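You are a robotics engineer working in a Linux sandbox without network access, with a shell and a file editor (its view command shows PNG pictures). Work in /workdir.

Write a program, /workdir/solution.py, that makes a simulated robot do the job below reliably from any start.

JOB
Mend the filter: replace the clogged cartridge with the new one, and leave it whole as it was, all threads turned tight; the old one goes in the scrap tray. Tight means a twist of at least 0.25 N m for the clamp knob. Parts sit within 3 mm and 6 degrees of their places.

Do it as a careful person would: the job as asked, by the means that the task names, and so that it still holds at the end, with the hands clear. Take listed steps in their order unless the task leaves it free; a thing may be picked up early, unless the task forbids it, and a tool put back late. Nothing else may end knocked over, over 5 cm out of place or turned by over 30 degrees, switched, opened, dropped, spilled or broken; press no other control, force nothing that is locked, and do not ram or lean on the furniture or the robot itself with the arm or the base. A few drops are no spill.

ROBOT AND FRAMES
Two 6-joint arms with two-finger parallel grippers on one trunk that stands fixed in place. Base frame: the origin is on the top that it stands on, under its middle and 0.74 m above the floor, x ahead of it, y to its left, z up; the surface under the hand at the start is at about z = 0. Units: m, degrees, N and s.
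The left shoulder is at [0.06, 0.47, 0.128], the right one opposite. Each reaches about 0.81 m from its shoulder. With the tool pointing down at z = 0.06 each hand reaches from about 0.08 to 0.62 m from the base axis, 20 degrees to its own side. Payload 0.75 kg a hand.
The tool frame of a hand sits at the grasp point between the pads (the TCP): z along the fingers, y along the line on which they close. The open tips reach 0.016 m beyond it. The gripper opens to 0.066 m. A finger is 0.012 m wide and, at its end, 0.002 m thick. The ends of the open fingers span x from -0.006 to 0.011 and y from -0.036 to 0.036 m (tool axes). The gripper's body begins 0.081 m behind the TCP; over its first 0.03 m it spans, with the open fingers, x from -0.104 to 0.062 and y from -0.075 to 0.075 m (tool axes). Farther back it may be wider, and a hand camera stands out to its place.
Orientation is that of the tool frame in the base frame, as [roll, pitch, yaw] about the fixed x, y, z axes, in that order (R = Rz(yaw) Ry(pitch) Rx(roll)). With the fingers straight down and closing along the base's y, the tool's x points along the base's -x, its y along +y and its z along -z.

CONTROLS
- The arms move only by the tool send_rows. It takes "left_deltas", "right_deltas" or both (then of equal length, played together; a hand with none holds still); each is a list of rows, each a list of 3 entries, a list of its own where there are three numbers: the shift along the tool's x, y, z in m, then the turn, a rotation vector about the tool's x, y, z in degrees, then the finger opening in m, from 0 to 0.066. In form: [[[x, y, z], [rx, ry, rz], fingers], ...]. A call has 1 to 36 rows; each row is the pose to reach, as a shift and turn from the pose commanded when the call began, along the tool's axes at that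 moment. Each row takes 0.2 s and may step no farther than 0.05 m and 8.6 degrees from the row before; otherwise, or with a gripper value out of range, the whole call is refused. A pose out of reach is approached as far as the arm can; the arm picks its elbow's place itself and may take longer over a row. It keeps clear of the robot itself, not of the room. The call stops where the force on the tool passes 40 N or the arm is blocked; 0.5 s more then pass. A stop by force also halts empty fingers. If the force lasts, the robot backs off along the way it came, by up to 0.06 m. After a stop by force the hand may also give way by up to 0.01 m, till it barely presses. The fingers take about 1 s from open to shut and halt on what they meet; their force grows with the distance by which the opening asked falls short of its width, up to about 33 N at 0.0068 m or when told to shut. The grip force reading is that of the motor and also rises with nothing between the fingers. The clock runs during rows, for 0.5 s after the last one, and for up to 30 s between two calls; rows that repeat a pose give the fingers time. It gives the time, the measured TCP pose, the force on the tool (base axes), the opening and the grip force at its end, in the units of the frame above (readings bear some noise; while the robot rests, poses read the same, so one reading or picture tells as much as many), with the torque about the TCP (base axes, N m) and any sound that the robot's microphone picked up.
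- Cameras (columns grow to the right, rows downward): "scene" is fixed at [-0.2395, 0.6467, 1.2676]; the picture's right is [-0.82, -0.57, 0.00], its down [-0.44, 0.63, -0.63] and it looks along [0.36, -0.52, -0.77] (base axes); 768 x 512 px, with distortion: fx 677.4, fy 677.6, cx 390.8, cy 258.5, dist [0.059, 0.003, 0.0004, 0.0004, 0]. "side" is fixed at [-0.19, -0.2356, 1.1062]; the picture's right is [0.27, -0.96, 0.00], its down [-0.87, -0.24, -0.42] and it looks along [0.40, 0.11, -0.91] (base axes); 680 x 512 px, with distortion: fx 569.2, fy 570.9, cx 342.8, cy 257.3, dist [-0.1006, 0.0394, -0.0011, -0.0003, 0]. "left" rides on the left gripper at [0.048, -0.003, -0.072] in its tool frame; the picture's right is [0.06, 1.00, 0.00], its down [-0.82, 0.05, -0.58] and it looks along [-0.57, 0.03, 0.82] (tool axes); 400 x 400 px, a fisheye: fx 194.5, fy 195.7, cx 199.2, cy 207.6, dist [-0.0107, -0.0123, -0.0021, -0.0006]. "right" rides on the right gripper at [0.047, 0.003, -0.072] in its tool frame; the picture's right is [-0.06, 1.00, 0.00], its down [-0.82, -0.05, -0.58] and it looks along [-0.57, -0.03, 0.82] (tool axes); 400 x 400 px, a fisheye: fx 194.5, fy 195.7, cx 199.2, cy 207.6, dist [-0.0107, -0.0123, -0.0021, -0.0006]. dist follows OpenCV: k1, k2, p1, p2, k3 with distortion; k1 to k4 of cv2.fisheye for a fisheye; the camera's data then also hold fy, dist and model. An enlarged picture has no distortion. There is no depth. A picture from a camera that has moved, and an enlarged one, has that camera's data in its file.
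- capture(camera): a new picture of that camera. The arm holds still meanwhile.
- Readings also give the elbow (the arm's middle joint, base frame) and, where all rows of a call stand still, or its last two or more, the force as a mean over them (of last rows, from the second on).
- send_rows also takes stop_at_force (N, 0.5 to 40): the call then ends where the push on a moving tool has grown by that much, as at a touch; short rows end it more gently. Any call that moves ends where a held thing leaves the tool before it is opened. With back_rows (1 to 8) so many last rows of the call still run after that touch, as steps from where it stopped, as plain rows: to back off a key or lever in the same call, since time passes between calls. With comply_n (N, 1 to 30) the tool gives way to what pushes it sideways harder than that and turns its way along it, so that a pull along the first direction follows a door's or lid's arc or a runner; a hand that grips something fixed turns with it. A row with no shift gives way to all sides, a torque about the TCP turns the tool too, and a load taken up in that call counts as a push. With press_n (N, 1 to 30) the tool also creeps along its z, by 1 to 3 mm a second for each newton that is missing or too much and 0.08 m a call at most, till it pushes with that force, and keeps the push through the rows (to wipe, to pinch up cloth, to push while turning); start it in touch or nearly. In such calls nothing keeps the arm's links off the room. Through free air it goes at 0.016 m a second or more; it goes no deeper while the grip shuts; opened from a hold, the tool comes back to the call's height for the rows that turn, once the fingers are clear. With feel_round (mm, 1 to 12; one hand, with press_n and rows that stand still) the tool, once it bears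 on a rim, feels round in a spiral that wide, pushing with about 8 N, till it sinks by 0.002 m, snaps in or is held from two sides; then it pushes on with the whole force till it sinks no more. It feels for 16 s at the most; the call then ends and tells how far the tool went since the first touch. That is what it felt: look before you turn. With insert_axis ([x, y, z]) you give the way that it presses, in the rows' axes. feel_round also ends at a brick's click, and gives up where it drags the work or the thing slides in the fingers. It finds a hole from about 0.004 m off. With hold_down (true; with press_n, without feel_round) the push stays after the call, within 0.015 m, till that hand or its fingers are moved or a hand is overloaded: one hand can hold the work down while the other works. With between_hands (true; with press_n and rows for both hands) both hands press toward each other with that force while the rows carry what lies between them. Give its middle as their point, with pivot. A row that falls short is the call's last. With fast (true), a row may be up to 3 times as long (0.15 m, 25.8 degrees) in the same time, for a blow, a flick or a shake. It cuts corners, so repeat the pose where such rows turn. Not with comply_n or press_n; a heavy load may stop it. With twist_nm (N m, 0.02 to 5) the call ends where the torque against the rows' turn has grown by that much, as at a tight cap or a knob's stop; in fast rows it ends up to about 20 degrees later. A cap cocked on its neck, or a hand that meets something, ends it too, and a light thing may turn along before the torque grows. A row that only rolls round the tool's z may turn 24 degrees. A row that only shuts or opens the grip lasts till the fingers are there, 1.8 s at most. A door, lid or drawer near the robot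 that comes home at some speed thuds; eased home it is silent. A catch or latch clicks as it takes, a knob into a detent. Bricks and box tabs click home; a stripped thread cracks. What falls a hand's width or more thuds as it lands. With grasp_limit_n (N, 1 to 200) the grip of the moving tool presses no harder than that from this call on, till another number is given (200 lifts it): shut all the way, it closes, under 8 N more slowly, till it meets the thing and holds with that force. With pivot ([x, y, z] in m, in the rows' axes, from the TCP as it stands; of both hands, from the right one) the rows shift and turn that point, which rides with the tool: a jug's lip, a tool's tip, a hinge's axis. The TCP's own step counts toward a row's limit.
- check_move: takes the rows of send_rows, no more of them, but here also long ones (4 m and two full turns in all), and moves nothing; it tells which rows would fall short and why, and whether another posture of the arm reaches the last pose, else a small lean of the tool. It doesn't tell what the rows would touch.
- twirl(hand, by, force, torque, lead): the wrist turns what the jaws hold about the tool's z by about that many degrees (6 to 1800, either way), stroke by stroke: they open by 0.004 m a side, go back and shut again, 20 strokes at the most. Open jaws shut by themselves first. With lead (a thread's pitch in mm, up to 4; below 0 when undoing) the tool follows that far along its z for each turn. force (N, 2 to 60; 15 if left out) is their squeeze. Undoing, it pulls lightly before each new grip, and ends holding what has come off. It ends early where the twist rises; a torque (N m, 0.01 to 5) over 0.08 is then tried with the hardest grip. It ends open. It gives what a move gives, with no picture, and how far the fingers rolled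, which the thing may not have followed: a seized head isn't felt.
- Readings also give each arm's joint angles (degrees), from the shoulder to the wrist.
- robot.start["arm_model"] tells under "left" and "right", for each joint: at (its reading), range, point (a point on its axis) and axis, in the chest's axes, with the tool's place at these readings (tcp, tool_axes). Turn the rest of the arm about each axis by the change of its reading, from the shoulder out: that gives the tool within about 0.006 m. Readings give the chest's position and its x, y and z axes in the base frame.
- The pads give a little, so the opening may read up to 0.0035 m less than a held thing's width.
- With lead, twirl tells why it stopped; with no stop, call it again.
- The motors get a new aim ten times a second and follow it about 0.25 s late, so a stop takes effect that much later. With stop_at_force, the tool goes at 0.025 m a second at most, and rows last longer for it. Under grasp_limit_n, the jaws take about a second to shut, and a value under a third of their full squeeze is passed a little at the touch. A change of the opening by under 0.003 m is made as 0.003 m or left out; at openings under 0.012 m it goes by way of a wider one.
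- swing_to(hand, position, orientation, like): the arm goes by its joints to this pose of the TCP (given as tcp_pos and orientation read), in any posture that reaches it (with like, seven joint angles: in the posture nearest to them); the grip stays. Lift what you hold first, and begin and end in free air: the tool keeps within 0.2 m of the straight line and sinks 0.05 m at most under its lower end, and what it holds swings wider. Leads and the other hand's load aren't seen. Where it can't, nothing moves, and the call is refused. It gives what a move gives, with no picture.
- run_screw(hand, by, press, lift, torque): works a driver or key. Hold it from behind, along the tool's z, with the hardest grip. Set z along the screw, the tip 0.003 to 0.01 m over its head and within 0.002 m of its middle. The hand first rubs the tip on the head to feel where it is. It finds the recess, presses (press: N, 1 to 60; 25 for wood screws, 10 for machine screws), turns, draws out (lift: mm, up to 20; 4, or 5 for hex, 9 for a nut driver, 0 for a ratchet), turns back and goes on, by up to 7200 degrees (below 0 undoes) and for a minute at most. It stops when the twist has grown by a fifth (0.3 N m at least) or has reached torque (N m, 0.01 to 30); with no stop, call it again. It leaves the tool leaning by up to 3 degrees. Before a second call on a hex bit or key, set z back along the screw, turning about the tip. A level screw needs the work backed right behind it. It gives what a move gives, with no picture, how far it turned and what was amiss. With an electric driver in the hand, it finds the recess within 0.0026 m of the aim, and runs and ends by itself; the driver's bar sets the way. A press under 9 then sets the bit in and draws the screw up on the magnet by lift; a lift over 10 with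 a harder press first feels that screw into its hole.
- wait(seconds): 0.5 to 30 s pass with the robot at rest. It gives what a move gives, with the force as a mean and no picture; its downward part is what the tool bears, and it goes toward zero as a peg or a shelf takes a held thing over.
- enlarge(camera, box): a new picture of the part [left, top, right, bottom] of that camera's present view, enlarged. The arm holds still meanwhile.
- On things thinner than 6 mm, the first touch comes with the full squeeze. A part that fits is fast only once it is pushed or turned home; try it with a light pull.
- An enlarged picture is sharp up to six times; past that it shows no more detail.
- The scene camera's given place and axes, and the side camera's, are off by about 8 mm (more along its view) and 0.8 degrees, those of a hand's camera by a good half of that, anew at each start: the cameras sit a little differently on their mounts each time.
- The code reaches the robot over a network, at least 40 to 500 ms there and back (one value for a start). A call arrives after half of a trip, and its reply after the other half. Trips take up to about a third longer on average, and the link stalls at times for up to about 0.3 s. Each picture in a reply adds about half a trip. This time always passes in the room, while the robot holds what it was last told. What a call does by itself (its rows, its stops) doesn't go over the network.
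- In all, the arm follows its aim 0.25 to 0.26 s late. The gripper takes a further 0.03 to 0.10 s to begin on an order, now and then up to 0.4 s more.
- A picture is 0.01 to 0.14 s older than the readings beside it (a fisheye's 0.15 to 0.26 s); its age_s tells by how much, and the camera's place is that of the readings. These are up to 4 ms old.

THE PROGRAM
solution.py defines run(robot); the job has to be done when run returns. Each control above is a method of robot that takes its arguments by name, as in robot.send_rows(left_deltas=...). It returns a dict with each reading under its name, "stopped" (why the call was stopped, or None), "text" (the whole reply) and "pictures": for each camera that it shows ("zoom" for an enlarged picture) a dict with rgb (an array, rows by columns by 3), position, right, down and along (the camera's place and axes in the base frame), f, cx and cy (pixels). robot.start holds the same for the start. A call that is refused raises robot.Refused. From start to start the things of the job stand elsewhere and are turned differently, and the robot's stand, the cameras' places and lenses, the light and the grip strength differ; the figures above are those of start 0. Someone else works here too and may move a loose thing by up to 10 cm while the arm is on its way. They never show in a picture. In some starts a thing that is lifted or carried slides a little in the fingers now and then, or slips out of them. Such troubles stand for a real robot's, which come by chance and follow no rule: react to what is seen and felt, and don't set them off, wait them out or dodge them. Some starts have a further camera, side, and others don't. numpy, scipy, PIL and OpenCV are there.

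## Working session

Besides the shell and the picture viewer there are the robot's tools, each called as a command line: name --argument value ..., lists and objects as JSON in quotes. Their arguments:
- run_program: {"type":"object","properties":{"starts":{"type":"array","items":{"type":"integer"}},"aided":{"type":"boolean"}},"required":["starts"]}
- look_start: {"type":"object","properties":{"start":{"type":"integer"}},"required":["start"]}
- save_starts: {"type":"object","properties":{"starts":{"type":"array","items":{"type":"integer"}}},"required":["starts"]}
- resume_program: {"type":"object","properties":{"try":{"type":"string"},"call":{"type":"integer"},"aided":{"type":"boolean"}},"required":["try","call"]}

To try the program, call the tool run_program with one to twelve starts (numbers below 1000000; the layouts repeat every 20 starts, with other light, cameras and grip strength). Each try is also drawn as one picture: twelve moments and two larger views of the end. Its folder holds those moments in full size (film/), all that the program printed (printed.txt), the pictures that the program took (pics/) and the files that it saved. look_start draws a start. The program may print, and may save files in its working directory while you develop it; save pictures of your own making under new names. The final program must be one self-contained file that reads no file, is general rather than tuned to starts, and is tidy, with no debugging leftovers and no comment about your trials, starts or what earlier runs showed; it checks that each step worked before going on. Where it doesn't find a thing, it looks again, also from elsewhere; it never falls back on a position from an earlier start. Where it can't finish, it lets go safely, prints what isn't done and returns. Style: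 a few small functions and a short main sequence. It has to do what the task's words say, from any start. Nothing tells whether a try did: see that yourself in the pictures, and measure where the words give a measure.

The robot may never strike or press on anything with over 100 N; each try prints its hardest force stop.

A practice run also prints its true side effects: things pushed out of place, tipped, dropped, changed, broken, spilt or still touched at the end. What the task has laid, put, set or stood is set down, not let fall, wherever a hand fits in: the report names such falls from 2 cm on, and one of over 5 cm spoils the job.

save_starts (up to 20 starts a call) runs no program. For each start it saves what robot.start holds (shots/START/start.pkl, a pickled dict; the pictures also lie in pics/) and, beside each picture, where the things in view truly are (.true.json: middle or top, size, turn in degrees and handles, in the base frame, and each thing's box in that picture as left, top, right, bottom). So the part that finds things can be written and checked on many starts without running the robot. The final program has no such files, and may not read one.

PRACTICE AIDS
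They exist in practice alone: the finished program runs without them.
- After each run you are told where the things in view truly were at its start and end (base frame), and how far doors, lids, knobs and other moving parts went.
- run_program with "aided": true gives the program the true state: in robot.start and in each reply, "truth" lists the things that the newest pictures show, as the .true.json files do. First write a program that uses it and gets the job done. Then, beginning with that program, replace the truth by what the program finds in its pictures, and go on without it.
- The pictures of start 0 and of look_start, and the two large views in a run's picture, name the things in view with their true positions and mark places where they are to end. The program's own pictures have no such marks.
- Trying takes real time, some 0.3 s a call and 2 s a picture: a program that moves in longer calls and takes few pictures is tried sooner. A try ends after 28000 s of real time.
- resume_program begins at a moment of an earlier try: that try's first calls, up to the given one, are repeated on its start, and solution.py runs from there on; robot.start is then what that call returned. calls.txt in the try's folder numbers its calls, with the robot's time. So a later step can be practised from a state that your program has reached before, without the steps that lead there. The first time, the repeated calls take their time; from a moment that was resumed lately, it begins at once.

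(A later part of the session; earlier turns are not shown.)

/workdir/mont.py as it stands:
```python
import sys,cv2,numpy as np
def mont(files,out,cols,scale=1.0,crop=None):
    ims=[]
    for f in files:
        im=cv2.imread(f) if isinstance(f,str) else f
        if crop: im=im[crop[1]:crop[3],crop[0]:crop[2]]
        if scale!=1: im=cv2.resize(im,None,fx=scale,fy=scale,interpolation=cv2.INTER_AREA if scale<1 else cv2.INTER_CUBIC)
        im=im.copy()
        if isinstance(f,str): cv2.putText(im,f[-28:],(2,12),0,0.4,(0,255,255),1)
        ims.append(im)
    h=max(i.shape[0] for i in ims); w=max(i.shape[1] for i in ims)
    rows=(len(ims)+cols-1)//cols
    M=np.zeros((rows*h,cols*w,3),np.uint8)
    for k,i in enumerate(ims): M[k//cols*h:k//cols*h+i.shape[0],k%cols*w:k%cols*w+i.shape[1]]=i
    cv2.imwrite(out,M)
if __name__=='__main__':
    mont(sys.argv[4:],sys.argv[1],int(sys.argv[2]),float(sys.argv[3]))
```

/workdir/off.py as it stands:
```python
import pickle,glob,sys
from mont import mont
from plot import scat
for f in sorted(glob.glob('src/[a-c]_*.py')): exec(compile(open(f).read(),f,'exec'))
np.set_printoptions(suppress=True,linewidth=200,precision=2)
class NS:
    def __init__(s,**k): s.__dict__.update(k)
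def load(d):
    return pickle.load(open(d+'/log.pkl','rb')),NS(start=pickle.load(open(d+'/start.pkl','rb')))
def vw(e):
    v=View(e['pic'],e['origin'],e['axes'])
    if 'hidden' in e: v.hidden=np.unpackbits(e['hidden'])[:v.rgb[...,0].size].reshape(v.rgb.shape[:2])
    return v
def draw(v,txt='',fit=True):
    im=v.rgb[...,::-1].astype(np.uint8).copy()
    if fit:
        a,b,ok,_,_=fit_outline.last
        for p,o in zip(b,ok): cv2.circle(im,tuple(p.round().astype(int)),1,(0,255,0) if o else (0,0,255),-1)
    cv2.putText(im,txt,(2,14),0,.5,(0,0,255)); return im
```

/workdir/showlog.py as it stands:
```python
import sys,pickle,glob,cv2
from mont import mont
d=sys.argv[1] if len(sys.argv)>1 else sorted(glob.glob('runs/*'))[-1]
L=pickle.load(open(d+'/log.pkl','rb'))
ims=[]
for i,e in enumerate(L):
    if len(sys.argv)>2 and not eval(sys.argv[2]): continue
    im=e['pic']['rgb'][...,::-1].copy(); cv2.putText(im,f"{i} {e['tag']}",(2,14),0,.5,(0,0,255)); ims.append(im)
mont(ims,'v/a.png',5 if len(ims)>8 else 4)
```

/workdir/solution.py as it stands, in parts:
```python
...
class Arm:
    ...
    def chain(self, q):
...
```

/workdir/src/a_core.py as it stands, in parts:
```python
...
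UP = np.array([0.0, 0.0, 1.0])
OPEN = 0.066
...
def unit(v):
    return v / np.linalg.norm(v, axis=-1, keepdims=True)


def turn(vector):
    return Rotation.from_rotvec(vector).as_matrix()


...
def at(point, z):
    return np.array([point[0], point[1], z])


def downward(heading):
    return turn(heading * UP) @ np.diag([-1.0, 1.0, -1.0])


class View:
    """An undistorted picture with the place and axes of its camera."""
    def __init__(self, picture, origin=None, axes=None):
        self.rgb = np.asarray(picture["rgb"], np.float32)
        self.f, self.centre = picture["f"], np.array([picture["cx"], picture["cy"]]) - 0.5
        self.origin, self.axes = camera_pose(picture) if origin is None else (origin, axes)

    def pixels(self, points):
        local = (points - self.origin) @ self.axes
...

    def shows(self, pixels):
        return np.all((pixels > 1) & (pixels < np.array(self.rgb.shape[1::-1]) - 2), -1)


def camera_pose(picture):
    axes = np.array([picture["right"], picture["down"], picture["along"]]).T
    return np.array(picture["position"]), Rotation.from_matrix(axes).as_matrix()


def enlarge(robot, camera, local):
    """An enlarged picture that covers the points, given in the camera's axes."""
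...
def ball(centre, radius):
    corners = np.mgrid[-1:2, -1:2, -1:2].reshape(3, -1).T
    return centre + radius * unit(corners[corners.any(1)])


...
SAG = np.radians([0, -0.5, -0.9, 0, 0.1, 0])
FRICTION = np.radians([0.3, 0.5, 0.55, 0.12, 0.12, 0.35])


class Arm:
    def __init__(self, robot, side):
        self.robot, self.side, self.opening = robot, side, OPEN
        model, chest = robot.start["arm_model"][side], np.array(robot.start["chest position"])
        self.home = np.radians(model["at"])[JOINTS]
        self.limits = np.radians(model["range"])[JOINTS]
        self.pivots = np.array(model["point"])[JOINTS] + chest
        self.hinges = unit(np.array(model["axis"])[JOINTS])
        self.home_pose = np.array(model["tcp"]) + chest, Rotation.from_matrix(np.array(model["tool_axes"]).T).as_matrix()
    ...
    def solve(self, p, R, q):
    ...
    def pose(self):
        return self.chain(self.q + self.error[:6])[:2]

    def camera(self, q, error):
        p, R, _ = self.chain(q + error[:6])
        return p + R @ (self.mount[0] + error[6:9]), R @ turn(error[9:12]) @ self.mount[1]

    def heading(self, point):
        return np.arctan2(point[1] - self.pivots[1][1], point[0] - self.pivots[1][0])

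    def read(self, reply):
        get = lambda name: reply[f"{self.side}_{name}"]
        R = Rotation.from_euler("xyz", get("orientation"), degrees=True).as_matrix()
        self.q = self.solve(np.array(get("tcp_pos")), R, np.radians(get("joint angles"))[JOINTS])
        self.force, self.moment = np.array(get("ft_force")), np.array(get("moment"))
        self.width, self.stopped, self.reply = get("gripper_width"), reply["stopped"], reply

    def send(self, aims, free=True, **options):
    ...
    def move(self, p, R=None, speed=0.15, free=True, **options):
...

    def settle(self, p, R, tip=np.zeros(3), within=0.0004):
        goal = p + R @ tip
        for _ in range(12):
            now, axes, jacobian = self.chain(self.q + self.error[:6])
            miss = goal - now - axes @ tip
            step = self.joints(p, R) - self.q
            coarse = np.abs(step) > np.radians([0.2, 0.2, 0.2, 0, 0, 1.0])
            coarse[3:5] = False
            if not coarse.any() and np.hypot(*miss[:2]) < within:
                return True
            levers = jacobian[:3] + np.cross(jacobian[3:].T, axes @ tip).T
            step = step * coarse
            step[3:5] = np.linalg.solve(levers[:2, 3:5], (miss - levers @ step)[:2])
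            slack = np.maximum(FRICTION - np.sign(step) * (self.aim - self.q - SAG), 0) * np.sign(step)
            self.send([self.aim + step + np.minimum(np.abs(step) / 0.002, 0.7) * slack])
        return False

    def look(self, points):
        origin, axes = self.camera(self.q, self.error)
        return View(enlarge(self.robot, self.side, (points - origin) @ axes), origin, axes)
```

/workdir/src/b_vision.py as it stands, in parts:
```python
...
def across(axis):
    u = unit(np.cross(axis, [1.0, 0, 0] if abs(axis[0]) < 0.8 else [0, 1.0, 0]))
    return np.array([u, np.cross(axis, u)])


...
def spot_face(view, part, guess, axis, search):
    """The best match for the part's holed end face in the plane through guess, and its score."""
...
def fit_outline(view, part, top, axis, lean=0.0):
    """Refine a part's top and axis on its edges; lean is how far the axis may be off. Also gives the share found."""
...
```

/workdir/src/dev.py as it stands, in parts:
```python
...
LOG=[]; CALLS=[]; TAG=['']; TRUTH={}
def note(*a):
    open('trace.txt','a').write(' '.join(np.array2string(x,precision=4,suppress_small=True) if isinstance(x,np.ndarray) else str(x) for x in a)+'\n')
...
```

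View /workdir/v/a.png

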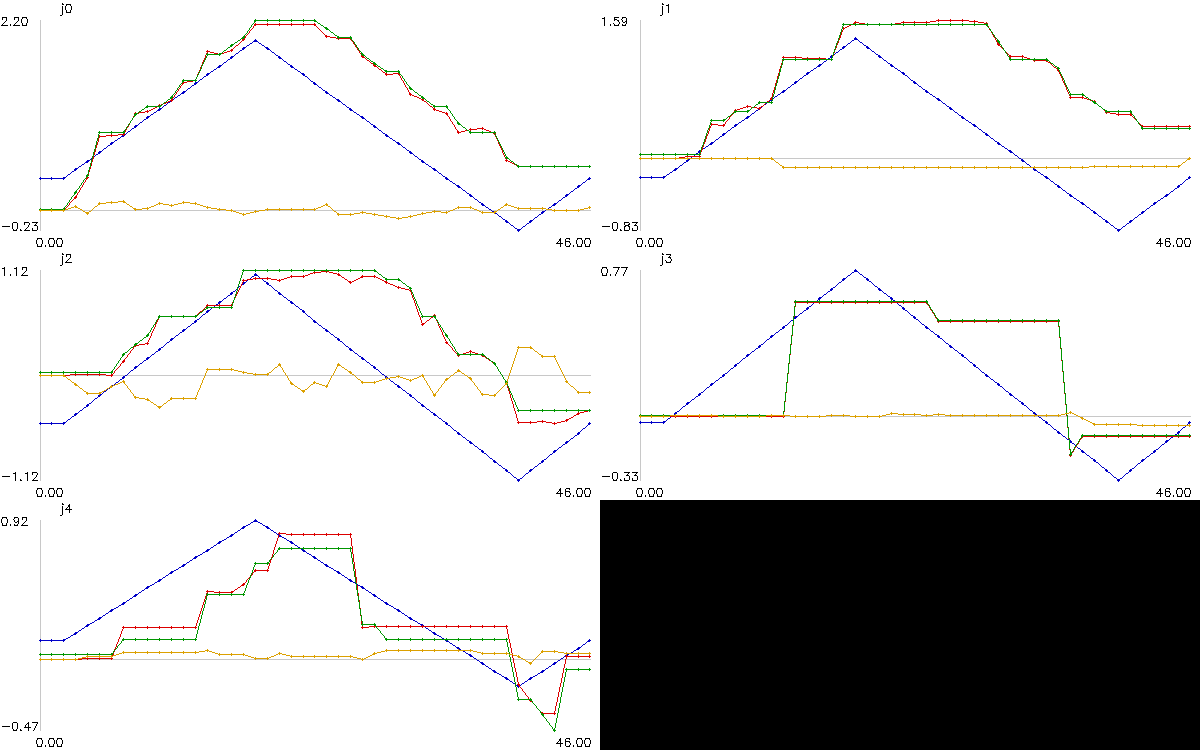

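```bash
cd /workdir && python3 - <<'E'
s=open('src/a_core.py').read()
s=s.replace("FRICTION = np.radians([0.3, 0.5, 0.55, 0.12, 0.12, 0.35])","FRICTION = np.radians([0.3, 0.5, 0.55, 0.05, 0.05, 0.3])")
s=s.replace("step[3:5] = np.linalg.solve(","step[3:5] = 0.75 * np.linalg.solve(").replace("np.radians([0.2, 0.2, 0.2, 0, 0, 1.0])","np.radians([0.25, 0.3, 0.3, 0, 0, 1.5])").replace("within=0.0004","within=0.0005")
s=s.replace('''        return View(enlarge(self.robot, self.side, (points - origin) @ axes), origin, axes)
''','''        view = View(enlarge(self.robot, self.side, (points - origin) @ axes), origin, axes)
        p, R = self.pose()
        for finger in fingers(self.width):
            view.hide(p + finger @ R.T)
        return view
''')
s=s.replace('''    def shows(self, pixels):
        return np.all((pixels > 1) & (pixels < np.array(self.rgb.shape[1::-1]) - 2), -1)
''','''    def hide(self, solid):
        hull = cv2.convexHull(np.clip(self.pixels(solid), -9000, 9000).astype(np.int32))
        cv2.fillConvexPoly(self.hidden, hull, 1)
        cv2.polylines(self.hidden, [hull], True, 1, int(self.f / 60) + 2)

    def shows(self, pixels):
        inside = np.clip(pixels, 1, np.array(self.hidden.shape[::-1]) - 2)
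        return np.all(inside == pixels, -1) & (self.hidden[inside[..., 1].astype(int), inside[..., 0].astype(int)] == 0)
''').replace('''        self.origin, self.axes = camera_pose(picture) if origin is None else (origin, axes)
''','''        self.origin, self.axes = camera_pose(picture) if origin is None else (origin, axes)
        self.hidden = np.zeros(self.rgb.shape[:2], np.uint8)
''')
s=s.replace('''class Arm:''','''FINGER = 0.001 * np.array([[-21.3, 5.4, -40], [-1.4, 0, 16], [8.5, 0, 16], [8.5, 1.45, 16.2], [20.2, 25.4, -40], [-21.3, 25.4, -40]])


def fingers(width):
    finger = FINGER + [0, width / 2, 0]
    return finger, finger * [1, -1, 1]


class Arm:''')
open('src/a_core.py','w').write(s)
E
cat > src/c_calib.py <<'E'


def find_fingers(arm, view):
    """Where the TCP lies in the camera's axes, from the outline of the fingertips."""
    grey = view.rgb.mean(-1)
    dark = grey < (np.percentile(grey, 3) + np.percentile(grey, 60)) / 2
    distance = ndimage.distance_transform_edt(~dark) - ndimage.distance_transform_edt(dark)
    distance = ndimage.gaussian_filter(distance - 0.5 * np.sign(distance), 1)
    places = np.r_[np.linspace(0.6, 0.98, 12), np.linspace(1.1, 2.9, 20), np.linspace(3.02, 3.3, 12)]
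    edge = np.vstack([np.array([np.interp(places, range(6), c) for c in finger.T]).T for finger in fingers(arm.width)])

    def misses(shift):
        local = (edge - arm.mount[0] - 0.001 * shift) @ arm.mount[1]
        pixels = view.centre + view.f * local[:, :2] / local[:, 2:]
        return ndimage.map_coordinates(distance, pixels.T[::-1], order=1, mode="nearest")

    fits = [least_squares(misses, least_squares(misses, guess, loss="soft_l1").x, loss="cauchy")
            for guess in ([0.0, 0, 0], [4.0, 4, 0], [4.0, -4, 0], [-4.0, 4, 0], [-4.0, -4, 0])]
    best = min(fits, key=lambda fit: fit.cost)
    note('fingers', best.x, np.median(np.abs(best.fun)))
    return -(arm.mount[0] + 0.001 * best.x) @ arm.mount[1]


def fit_errors(arm, tcp, sights, target):
    spreads = np.r_[np.radians([1, 0.7, 0.7, 4, 4, 4]), [0.005] * 3, np.radians([0.4] * 3), 0.015, 0.015, 0.0003]

    def misses(x):
        error, point = (x * spreads)[:12], target + (x * spreads)[12:]
        seen = -(arm.mount[0] + error[6:9]) @ turn(error[9:]) @ arm.mount[1]
        rows = [x, (seen - tcp) / 0.0003]
        for q, local in sights:
            origin, axes = arm.camera(q, error)
            ray = unit(local)
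            rows.append(np.vstack([across(ray) / 0.00025, ray / 0.001]) @ ((point - origin) @ axes - local))
        return np.concatenate(rows)

    fit = least_squares(misses, np.r_[arm.error, 0, 0, 0] / spreads)
    arm.error = (fit.x * spreads)[:12]
    return target + (fit.x * spreads)[12:], np.abs(fit.fun[18:]).max()
E
cat > t1.py <<'E'

class NS:
    def __init__(s,**k): s.__dict__.update(k)
KN=NS(radius=.019,bore=.00435,tint=blueness,circles=[(0,.00435,180),(.0005,.019,180)])
def calib(A,K):
    h=A.heading(K); sg=1 if A.side=='left' else -1
    A.move(at(K,.29),downward(h)); vs=[]
    for y in (.12,.16):
        p=at(K,.25)+[-.06,y*sg,0]; A.move(p,downward(A.heading(p))); p,R=A.pose(); TAG[0]='fing'
        vs.append(A.look(p+np.array([[0,-.046,-.005],[0,.046,-.005],[0.01,0,.025]])@R.T))
    vs[0].rgb=np.maximum(vs[0].rgb,vs[1].rgb); tcp=find_fingers(A,vs[0]); sights=[]; K0=K
    for yaw,tx,ty,d,side in [(0,0,0,.11,0),(45,0,0,.05,0),(-45,0,0,.05,0),(0,15,0,.06,0),(0,-15,0,.06,0),(0,0,15,.06,0),(0,0,-15,.06,0),(0,0,0,.04,.04),(0,0,0,.075,0),(0,0,0,.03,0)]:
        R=downward(h)@turn(np.radians([tx,ty,0]))@turn(np.radians([0,0,yaw]))
        A.move(K-R@[side,0,d],R); TAG[0]='cal'; v=A.look(ball(K,.03 if sights else .05))
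        top,sc=spot_face(v,KN,K,UP,.015 if sights else .04); top,ax,sh=fit_outline(v,KN,top,UP,.05)
        sights.append((A.q,(top-v.origin)@v.axes)); K,w=fit_errors(A,tcp,sights,K0)
    note('cal',K,w,np.degrees(A.error[:6]),A.error[6:9]*1e3,np.degrees(A.error[9:]))
    return K
def rep(A,tag,name=None):
    p,R=A.pose(); t=TRUTH.get(name,{})
    note(A.robot.n,tag,p,np.degrees(R[:2,2]).round(1),'j6',np.degrees(A.q[5]).round(),A.force,A.moment[2],A.width,A.reply[A.side+'_finger_force'],t.get('centre'),t.get('tilt'),t.get('yaw'))
def extra(r): note({k:v for k,v in r.items() if not k.startswith(('left_','right_','chest','text','truth','pict'))})
def run(robot):
    F=np.array(TRUTH['clamp knob']['centre'])*[1,1,0]
    A=Arm(robot,'left'); B=Arm(robot,'right'); K=calib(A,at(F,.154)); h=A.heading(K); R=downward(h)
    def dn(y,p): return Rotation.from_euler('ZYX',[y,-p,0],degrees=True).as_matrix()@np.diag([-1,1,-1.])
    B.move(np.array([.3,-.2,.25]),dn(90,40)); B.move(np.array([.33,-.08,.15]),dn(115,75))
    def side(tag,z=.15,r=.04): TAG[0]=tag; B.look(ball(at(F,z),r))
    A.move(at(K,.165),R); A.settle(at(K,.155),R); rep(A,'at knob','clamp knob'); side('s0')
    A.opening=0; A.send([A.aim]); rep(A,'shut'); side('s1'); TAG[0]='knob held'; A.look(ball(K,.03))
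    for k in range(6):
        r=robot.twirl(hand='left',by=-720,force=30,lead=-1.25,torque=1.0); A.read(r); extra(r); side('tw'); rep(A,'twirl','clamp knob')
        if A.width<.041: break
E
cat src/[a-c]_*.py t1.py src/dev.py > solution.py
```

```text
(no output)
```

run_program --starts '[12]' --aided true

```text
start 12: the program ran to its end; ended at 437 s after 46 calls; force stops 0; side effects: none; picture: runs/009_start12/film.png
truly, at the start (base frame, m): new cartridge middle [0.138, 0.077, 0.036], turned 120.0 degrees; strainer hood middle [0.235, 0.1, 0.092], turned -90.0 degrees; spacer ring middle [0.235, 0.1, 0.115], turned -90.0 degrees; filter bowl middle [0.235, 0.1, 0.082], turned -90.0 degrees; clamp knob middle [0.235, 0.1, 0.144], turned -90.0 degrees; clogged cartridge middle [0.235, 0.1, 0.066], turned -90.0 degrees; scrap tray top [0.178, -0.104, 0.004], turned -34.0 degrees; leaflet middle [0.554, 0.129, 0.133], turned -86.0 degrees; scrap tray middle [0.178, -0.104, 0.018], turned -34.0 degrees
truly, at the end (base frame, m): new cartridge middle [0.138, 0.077, 0.036], turned 120.0 degrees; strainer hood middle [0.235, 0.1, 0.092], turned -90.0 degrees; spacer ring middle [0.235, 0.1, 0.115], turned -90.0 degrees; filter bowl middle [0.234, 0.1, 0.082], turned -105.0 degrees; clamp knob middle [0.235, 0.1, 0.145], turned 77.0 degrees; clogged cartridge middle [0.235, 0.1, 0.066], turned -90.0 degrees; scrap tray top [0.178, -0.104, 0.004], turned -34.0 degrees; scrap tray middle [0.178, -0.104, 0.018], turned -34.0 degrees; leaflet middle [0.554, 0.129, 0.133], turned -86.0 degrees
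```

```bash
cd /workdir && cat runs/009*/trace.txt; python3 showlog.py runs/009_start12 "i>=12"
```

```text
fingers [ 3.743  -5.9406 -1.7768] 0.6398626840992625
cal [0.2437 0.1063 0.154 ] 1.0672584978279052 [ 0.3347  0.6706 -0.0467 -4.103  -0.6189 -2.5442] [ 3.9051 -6.365  -1.3956] [-0.3838 -0.1159  0.0577]
30 at knob [0.2434 0.1065 0.1535] [-0.   0.1] j6 3.0 [ 1.6 -2.5  3.6] -0.06 0.0661 0.1 [0.235, 0.1, 0.144] 0 -90.0
32 shut [0.2431 0.1071 0.153 ] [0.1 0.4] j6 3.0 [-0.2 -0.6  3.4] -0.07 0.0367 32.7 None None None
{'stopped': None, 'time_s': 104.9, 'fingers rolled': -210.0, 'strokes': 4}
36 twirl [0.2447 0.1063 0.145 ] [-0.9  0.7] j6 175.0 [-0.6 -0.3 -0.1] 0.0 0.0659 0.0 [0.235, 0.1, 0.145] 0 60.0
{'stopped': None, 'time_s': 175.1, 'fingers rolled': -120.0, 'strokes': 4}
38 twirl [0.2443 0.1054 0.1356] [-2.3  0.7] j6 175.0 [ 0.4 -1.1  1.5] 0.07 0.0661 0.0 [0.235, 0.1, 0.145] 0 60.0
{'stopped': None, 'time_s': 241.8, 'fingers rolled': -102.0, 'strokes': 4}
40 twirl [0.2448 0.1054 0.1218] [-3.3  1.1] j6 175.0 [-1.2 -0.9  0. ] 0.03 0.0661 0.0 [0.235, 0.1, 0.145] 0 60.0
{'stopped': None, 'time_s': 305.1, 'fingers rolled': -341.0, 'strokes': 4}
42 twirl [0.2443 0.1063 0.1099] [-4.2  0.4] j6 175.0 [-0.6  2.5 -1.1] -0.05 0.0661 0.0 [0.235, 0.1, 0.145] 0 62.0
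{'stopped': None, 'time_s': 371.4, 'fingers rolled': -520.0, 'strokes': 4}
44 twirl [0.2441 0.1073 0.1036] [-3.9 -0.3] j6 152.0 [ 1.1 -3.1  1.2] 0.03 0.0661 0.1 [0.235, 0.1, 0.145] 0 77.0
{'stopped': None, 'time_s': 436.5, 'fingers rolled': -296.0, 'strokes': 4}
46 twirl [0.2443 0.1043 0.0899] [-4.4  0.9] j6 172.0 [-0.1  1.5 -0.8] -0.06 0.0661 0.0 [0.235, 0.1, 0.145] 0 77.0
```

View /workdir/v/a.png

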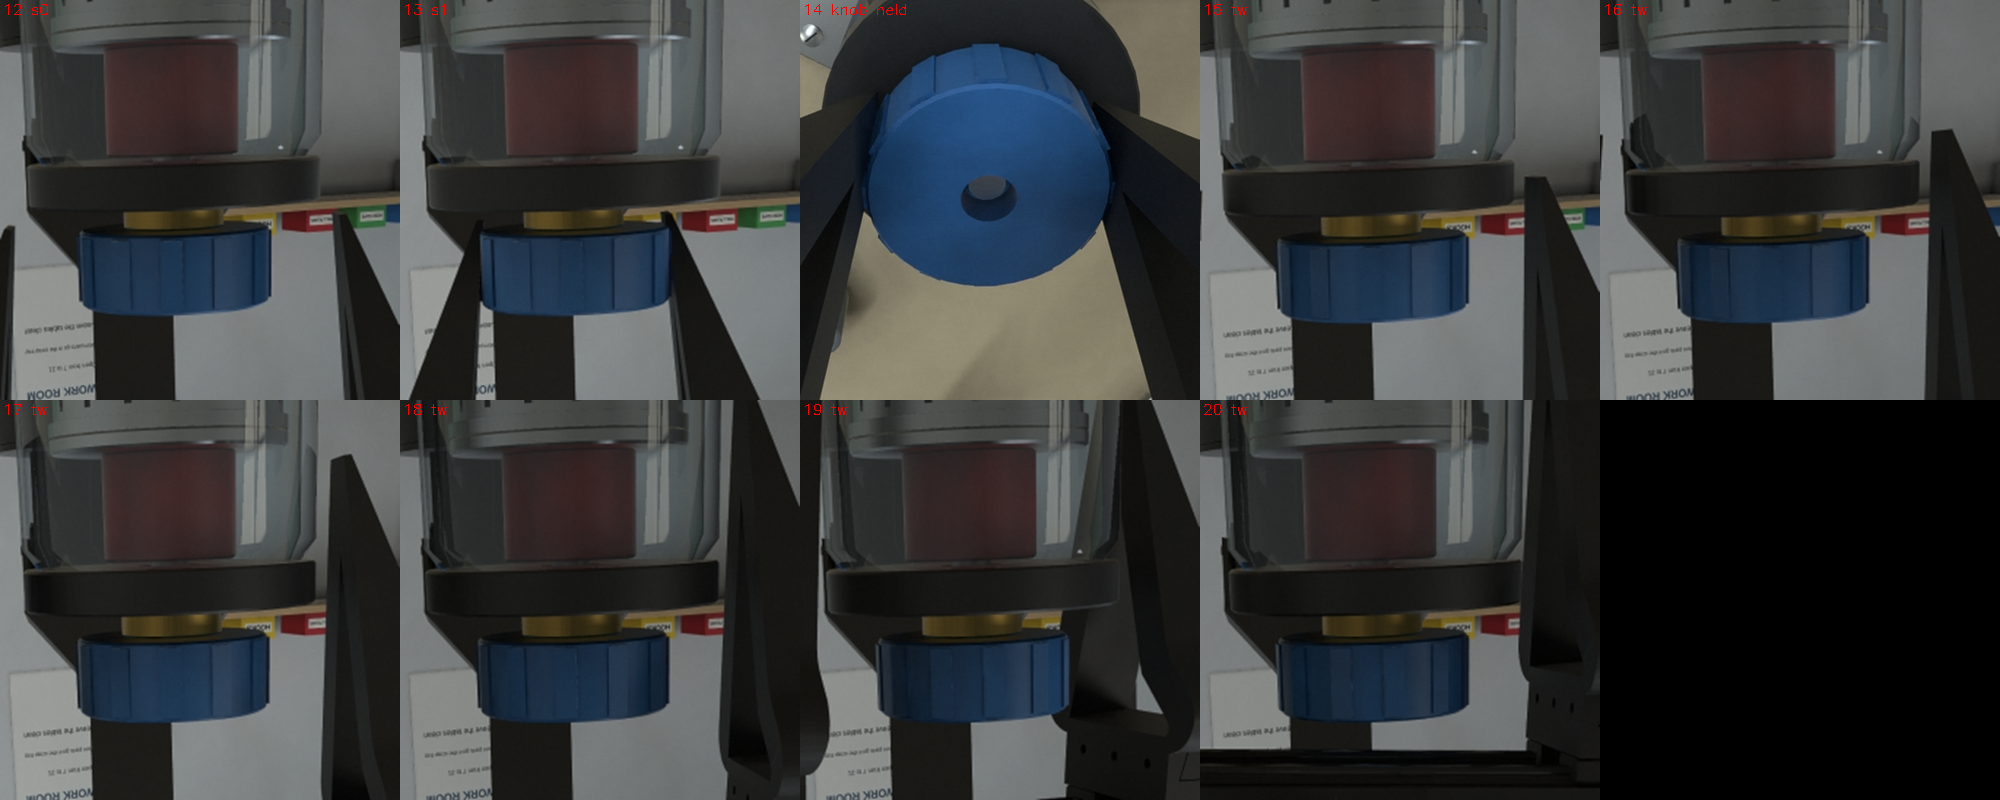

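```bash
cd /workdir && python3 - <<'E'
s=open('t1.py').read()
i=s.index("    A.move(at(K,.165),R)")
s=s[:i]+'''    top=K; A.move(at(K,.165),R); TAG[0]='tw'
    for k in range(14):
        A.opening=.05; R0=downward(h-np.radians(85)); A.move(at(K,top[2]+.001),R0); A.settle(at(K,top[2]+.001),R0,within=.001)
        A.opening=0; A.send([A.aim]); z0=A.pose()[0][2]
        A.send([A.aim+np.eye(6)[5]*np.radians(170)*i/22*np.sign(A.chain(A.q)[2][5,5]) for i in range(1,23)],free=False)
        v=A.look(ball(top,.028)); top,sc=spot_face(v,KN,top,UP,.008); top,ax,sh=fit_outline(v,KN,top,UP,.05); note('top',top,ax,round(sc,2),round(sh,2)); rep(A,'stroke','clamp knob')
        aim=A.aim; p=A.pose()[0]; A.move(p+.005*UP,speed=.01,free=False); dz=A.pose()[0][2]-p[2]; note('  pull',round(dz,4),A.force, A.reply['text'].split('\\n')[-1][:80] if 'sound' in A.reply['text'] else '')
        if dz>.003: break
        A.send([aim],free=False); A.opening=.05; A.send([A.aim])
    side('free'); A.move(A.pose()[0]+.025*UP,speed=.02); side('up'); rep(A,'up','clamp knob'); A.move(A.pose()[0]+.02*UP,speed=.02); side('up',.15,.015);side('up',.195,.025)
'''
open('t1.py','w').write(s)
E
cat src/[a-c]_*.py t1.py src/dev.py > solution.py
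```

```text
(no output)
```

run_program --starts '[12]' --aided true

```text
start 12: the program ran to its end; ended at 256 s after 129 calls; force stops 0; side effects: filter knob is still touched; picture: runs/010_start12/film.png
truly, at the start (base frame, m): new cartridge middle [0.138, 0.077, 0.036], turned 120.0 degrees; strainer hood middle [0.235, 0.1, 0.092], turned -90.0 degrees; spacer ring middle [0.235, 0.1, 0.115], turned -90.0 degrees; filter bowl middle [0.235, 0.1, 0.082], turned -90.0 degrees; clamp knob middle [0.235, 0.1, 0.144], turned -90.0 degrees; clogged cartridge middle [0.235, 0.1, 0.066], turned -90.0 degrees; scrap tray top [0.178, -0.104, 0.004], turned -34.0 degrees; leaflet middle [0.554, 0.129, 0.133], turned -86.0 degrees; scrap tray middle [0.178, -0.104, 0.018], turned -34.0 degrees
truly, at the end (base frame, m): new cartridge middle [0.138, 0.077, 0.036], turned 120.0 degrees; strainer hood middle [0.235, 0.1, 0.092], turned -90.0 degrees; spacer ring middle [0.235, 0.1, 0.115], turned -90.0 degrees; filter bowl middle [0.235, 0.1, 0.082], turned -90.0 degrees; clamp knob middle [0.236, 0.099, 0.201], turned -46.0 degrees; clogged cartridge middle [0.235, 0.1, 0.066], turned -90.0 degrees; scrap tray top [0.178, -0.104, 0.004], turned -34.0 degrees; scrap tray middle [0.178, -0.104, 0.018], turned -34.0 degrees; leaflet middle [0.554, 0.129, 0.133], turned -86.0 degrees
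```

```bash
cd /workdir && cat runs/010*/trace.txt; python3 showlog.py runs/010_start12 "i>=len(L)-4"
```

```text
fingers [ 3.7468 -5.9471 -1.7742] 0.6468520977515041
cal [0.2435 0.1063 0.154 ] 1.1672521461693606 [ 0.331   0.7017 -0.0809 -4.0838 -0.5594 -2.5048] [ 3.863  -6.3076 -1.3936] [-0.3423 -0.1245  0.0571]
top [0.2436 0.1064 0.1545] [0.0038 0.003  1.    ] 0.65 1.0
32 stroke [0.2435 0.1064 0.1544] [-0.1  0.2] j6 87.0 [ 2.  -2.1  7.3] -0.15 0.0367 32.7 [0.235, 0.1, 0.145] 0 79.0
  pull 0.0002 [ -4.5   8.5 -16.6] 
top [0.2437 0.1063 0.1552] [0.0041 0.0009 1.    ] 0.64 0.99
39 stroke [0.2434 0.1061 0.1541] [-0.1  0.1] j6 87.0 [ 1.4 -3.8 -0.6] -0.12 0.0358 33.5 [0.235, 0.1, 0.145] 0 -112.0
  pull 0.0001 [ -4.1   8.6 -19.4] 
top [0.2438 0.1064 0.156 ] [ 0.005  -0.0003  1.    ] 0.66 1.0
46 stroke [0.244  0.1065 0.1562] [-0.1  0.2] j6 87.0 [ 0.7 -4.6 -0.5] -0.16 0.0365 32.8 [0.235, 0.1, 0.146] 0 58.0
  pull 0.0001 [ -4.3   8.5 -17.6] 
top [0.2438 0.1066 0.1565] [0.0062 0.0003 1.    ] 0.66 1.0
54 stroke [0.2438 0.1067 0.1591] [ 0.1 -0.1] j6 87.0 [ 4.6 -6.   0.8] -0.18 0.0367 33.6 [0.235, 0.1, 0.146] 0 -133.0
  pull 0.0002 [ -1.5   2.7 -16.2] 
top [0.2438 0.1064 0.157 ] [0.0062 0.0002 1.    ] 0.64 1.0
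61 stroke [0.2436 0.1064 0.1581] [ 0. -0.] j6 87.0 [0.3 0.3 3.2] -0.18 0.0356 32.5 [0.235, 0.1, 0.147] 0 37.0
  pull -0.0 [ -1.5   2.8 -15.5] 
top [0.2437 0.1063 0.1574] [ 0.0047 -0.002   1.    ] 0.68 1.0
68 stroke [0.2428 0.1061 0.1575] [0.3 0.1] j6 87.0 [-0.1 -1.   0.5] -0.16 0.0364 32.6 [0.235, 0.1, 0.148] 0 -154.0
  pull 0.0002 [ -2.8   3.5 -15.9] 
top [0.2437 0.1064 0.1581] [0.005  0.0015 1.    ] 0.67 1.0
77 stroke [0.2434 0.1064 0.1582] [-0.1 -0.2] j6 87.0 [ 0.9 -3.   3.8] -0.16 0.0367 33.0 [0.235, 0.1, 0.148] 0 17.0
  pull 0.0002 [ -3.6   5.9 -16.6] 
top [0.2438 0.1062 0.1588] [0.0085 0.0009 1.    ] 0.67 1.0
84 stroke [0.2436 0.1062 0.1614] [ 0. -0.] j6 87.0 [ 0.2 -0.2  2.4] -0.15 0.0356 33.0 [0.235, 0.1, 0.149] 0 -174.0
  pull 0.0001 [ -3.5   5.9 -17.7] 
top [0.2435 0.1063 0.1595] [0.0062 0.0027 1.    ] 0.67 1.0
92 stroke [0.2435 0.1063 0.161 ] [0.1 0. ] j6 87.0 [-0.3  2.2  0.9] -0.11 0.0367 33.0 [0.235, 0.1, 0.149] 0 -4.0
  pull 0.0002 [ -1.6   0.9 -12. ] 
top [0.2438 0.1064 0.1598] [0.0077 0.0015 1.    ] 0.68 1.0
100 stroke [0.2441 0.1066 0.1598] [ 0.2 -0.1] j6 87.0 [ 4.1 -7.   3.5] -0.14 0.0365 32.6 [0.235, 0.1, 0.15] 0 165.0
  pull 0.0001 [ -1.3   2.7 -14. ] 
top [0.2437 0.1063 0.1606] [0.0049 0.0019 1.    ] 0.66 1.0
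108 stroke [0.2432 0.1062 0.1617] [ 0.1 -0.1] j6 86.0 [ 0.7 -1.2  1.3] -0.16 0.0356 33.2 [0.235, 0.1, 0.15] 0 -26.0
  pull -0.0 [ -3.2   5.8 -17.9] 
top [0.2437 0.1064 0.1612] [0.0093 0.001  1.    ] 0.68 1.0
115 stroke [0.2439 0.1065 0.1626] [0.1 0.1] j6 87.0 [-1.4  2.6  1.5] -0.16 0.0367 32.5 [0.235, 0.1, 0.151] 0 145.0
  pull 0.0001 [ -2.3   5.  -16.4] 
top [0.244  0.1065 0.1617] [0.0008 0.0082 1.    ] 0.67 0.99
122 stroke [0.2438 0.1064 0.1614] [ 0. -0.] j6 86.0 [ 2.5 -4.1  2.9] -0.13 0.0364 32.9 [0.235, 0.1, 0.152] 1 -47.0
  pull 0.0044 [-0.4 -0.1 -5.4] 
126 up [0.2448 0.1051 0.1912] [-0.  -0.1] j6 87.0 [ 0.2  0.  -5.6] -0.06 0.0364 33.4 [0.236, 0.099, 0.182] 1 -46.0
```

View /workdir/v/a.png

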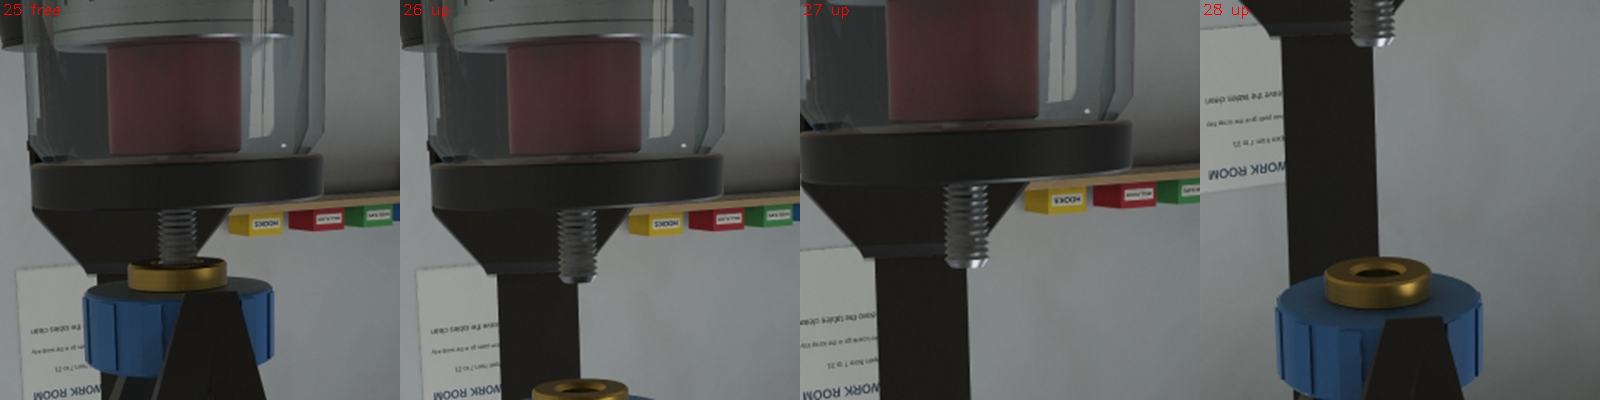

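```bash
cd /workdir
python3 - <<'E'
s=open('t1.py').read()
i=s.index("    top=K; A.move(at(K,.165),R)")
s=s[:i]+'''    top=K; A.move(at(K,.165),R); TAG[0]='tw'
    def roll(deg,dz=0,**kw):
        n=int(np.ceil(abs(deg)/20)); A.read(robot.send_rows(left_deltas=[[[0,0,-dz*i/n],[0,0,-deg*i/n],A.opening] for i in range(1,n+1)],**kw)); A.aim=np.r_[A.aim[:5],A.q[5]]
    def grip(w): A.opening=w; A.send([A.aim],free=False)
    grip(.05); roll(-135); R0=downward(h-np.radians(135))
    for k in range(9):
        A.settle(at(K,.155+k*.00094),R0,within=.001); grip(0); roll(270); rep(A,'stroke')
        if k<8: grip(.05); roll(-270)
    A.move(at(K,.19),speed=.02); roll(-135)
    spots={'clamp knob':(.20,.27),'spacer ring':(.125,.235),'strainer hood':(.045,.22),'filter bowl':(-.09,.22),'clogged cartridge':(.33,.2),'new cartridge':np.array(TRUTH['new cartridge']['centre'])+K-F}
    P={'clamp knob':(.019,.02,.154,.015),'filter bowl':(.029,.104,.134,.018),'spacer ring':(.013,.02,.125,.015),'strainer hood':(.023,.027,.105,.018),'clogged cartridge':(.0195,.072,.102,.018),'new cartridge':(.0195,.072,.102,.018)}
    def pic(n,tag,top):
        r,H,_,_=P[n]; TAG[0]=n[:9]+' '+tag; A.look(np.vstack([ball(top,r+.005),ball(top-H*UP,r+.005)])); LOG[-1]['top']=top; LOG[-1]['name']=n; rep(A,TAG[0],n)
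    def held(n,tag): p,R=A.pose(); pic(n,tag,p+R@[OFF,0,.016-P[n][3]])
    OFF=0
    def pick(n,top,up):
        R=downward(A.heading(top)); p=top-R@[OFF,0,.016-P[n][3]]; A.opening=min(OPEN,2*P[n][0]+.025)
        A.move(at(p,.2),R); A.move(at(p,p[2]+.04),R); pic(n,'above',top); A.settle(at(p,p[2]+.025),R,within=.001); A.move(p,R,speed=.04); A.settle(p,R,within=.0007); grip(0); held(n,'grip')
        while A.pose()[0][2]<up-.005 and not A.stopped: A.move(at(p,min(up,A.pose()[0][2]+.03)),R,speed=.04)
        held(n,'up')
    def put(n):
        top=at(spots[n],P[n][1]); R=downward(A.heading(top)); p=top-R@[OFF,0,.016-P[n][3]]
        A.move(at(p,A.pose()[0][2]),R); A.move(p+.01*UP,R); held(n,'low'); A.move(p-.003*UP,R,speed=.015,free=False); held(n,'down'); grip(OPEN); A.move(at(p,.2),R)
    put('clamp knob'); OFF=.002
    for n in ('filter bowl','spacer ring','strainer hood','clogged cartridge'):
        pick(n,at(K,P[n][2]),.165+P[n][1]); side('under',.165,.035); put(n)
    A.move(at(K,.2),R); TAG[0]='base'; A.look(np.vstack([ball(at(K,.03),.04),ball(K,.01)])); side('base',.03,.04)
    for n in ('new cartridge','strainer hood','spacer ring','filter bowl','clamp knob'):
        r,H,seat,deep=P[n]
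        if n=='clamp knob': OFF=0
        pick(n,at(spots[n],H),.165+H); g=np.array([OFF,0,.016-deep]); go=lambda z:at(K,z)-R@g
        A.move(go(.165+H),R); A.move(go(.152+H),R,speed=.03); A.settle(go(.152+H),R,g+[0,0,H]); held(n,'over'); side('over',.155,.03)
        z=.152+H; end=seat-.002 if n!='clamp knob' else .159
        while z>end:
            z=max(z-(.006 if z>.135+H or z<.165 and z>.145 or z<seat+.015 else .02),end); A.move(go(z),R,speed=.02,free=False); e=A.pose()[0]-go(z); note('   ',round(z,3),(e*1e3).round(1),A.force)
            if e[2]>.004: break
        held(n,'in'); side('in',.14,.035)
        if n!='clamp knob': grip(min(OPEN,2*r+.02)); A.move(go(.2),R)
    for k in range(12):
        grip(.05); roll(135-np.degrees(A.q[5])); A.settle(at(K,max(.1625-k*.00094,.155)),downward(h+np.radians(135)),within=.001); grip(0)
        A.move(A.pose()[0]-.002*UP,free=False); roll(-270,twist_nm=.45); held(n,'screw'); extra(A.reply)
        if A.stopped: break
    grip(OPEN); A.move(at(K,.22))
'''
open('t1.py','w').write(s)
E
cat src/[a-c]_*.py t1.py src/dev.py > solution.py
```

```text
(no output)
```

run_program --starts '[12]' --aided true

```text
start 12: the program ran to its end; ended at 539 s after 413 calls; force stops 16, the hardest at 66 N; side effects: filter knob on the floor; picture: runs/011_start12/film.png
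truly, at the start (base frame, m): new cartridge middle [0.138, 0.077, 0.036], turned 120.0 degrees; strainer hood middle [0.235, 0.1, 0.092], turned -90.0 degrees; spacer ring middle [0.235, 0.1, 0.115], turned -90.0 degrees; filter bowl middle [0.235, 0.1, 0.082], turned -90.0 degrees; clamp knob middle [0.235, 0.1, 0.144], turned -90.0 degrees; clogged cartridge middle [0.235, 0.1, 0.066], turned -90.0 degrees; scrap tray top [0.178, -0.104, 0.004], turned -34.0 degrees; leaflet middle [0.554, 0.129, 0.133], turned -86.0 degrees; scrap tray middle [0.178, -0.104, 0.018], turned -34.0 degrees
truly, at the end (base frame, m): new cartridge middle [0.327, -0.032, 0.02], turned -153.0 degrees; strainer hood middle [0.12, 0.209, 0.014], turned -101.0 degrees; spacer ring middle [0.276, -0.026, 0.01], turned 54.0 degrees; filter bowl middle [0.237, 0.101, 0.102], turned -89.0 degrees; clamp knob middle [-3.438, 3.241, -0.73], turned 179.0 degrees; clogged cartridge middle [0.287, 0.254, 0.02], turned 31.0 degrees; scrap tray top [0.178, -0.104, 0.004], turned -34.0 degrees; scrap tray middle [0.178, -0.104, 0.018], turned -34.0 degrees; leaflet middle [0.554, 0.129, 0.133], turned -86.0 degrees
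```

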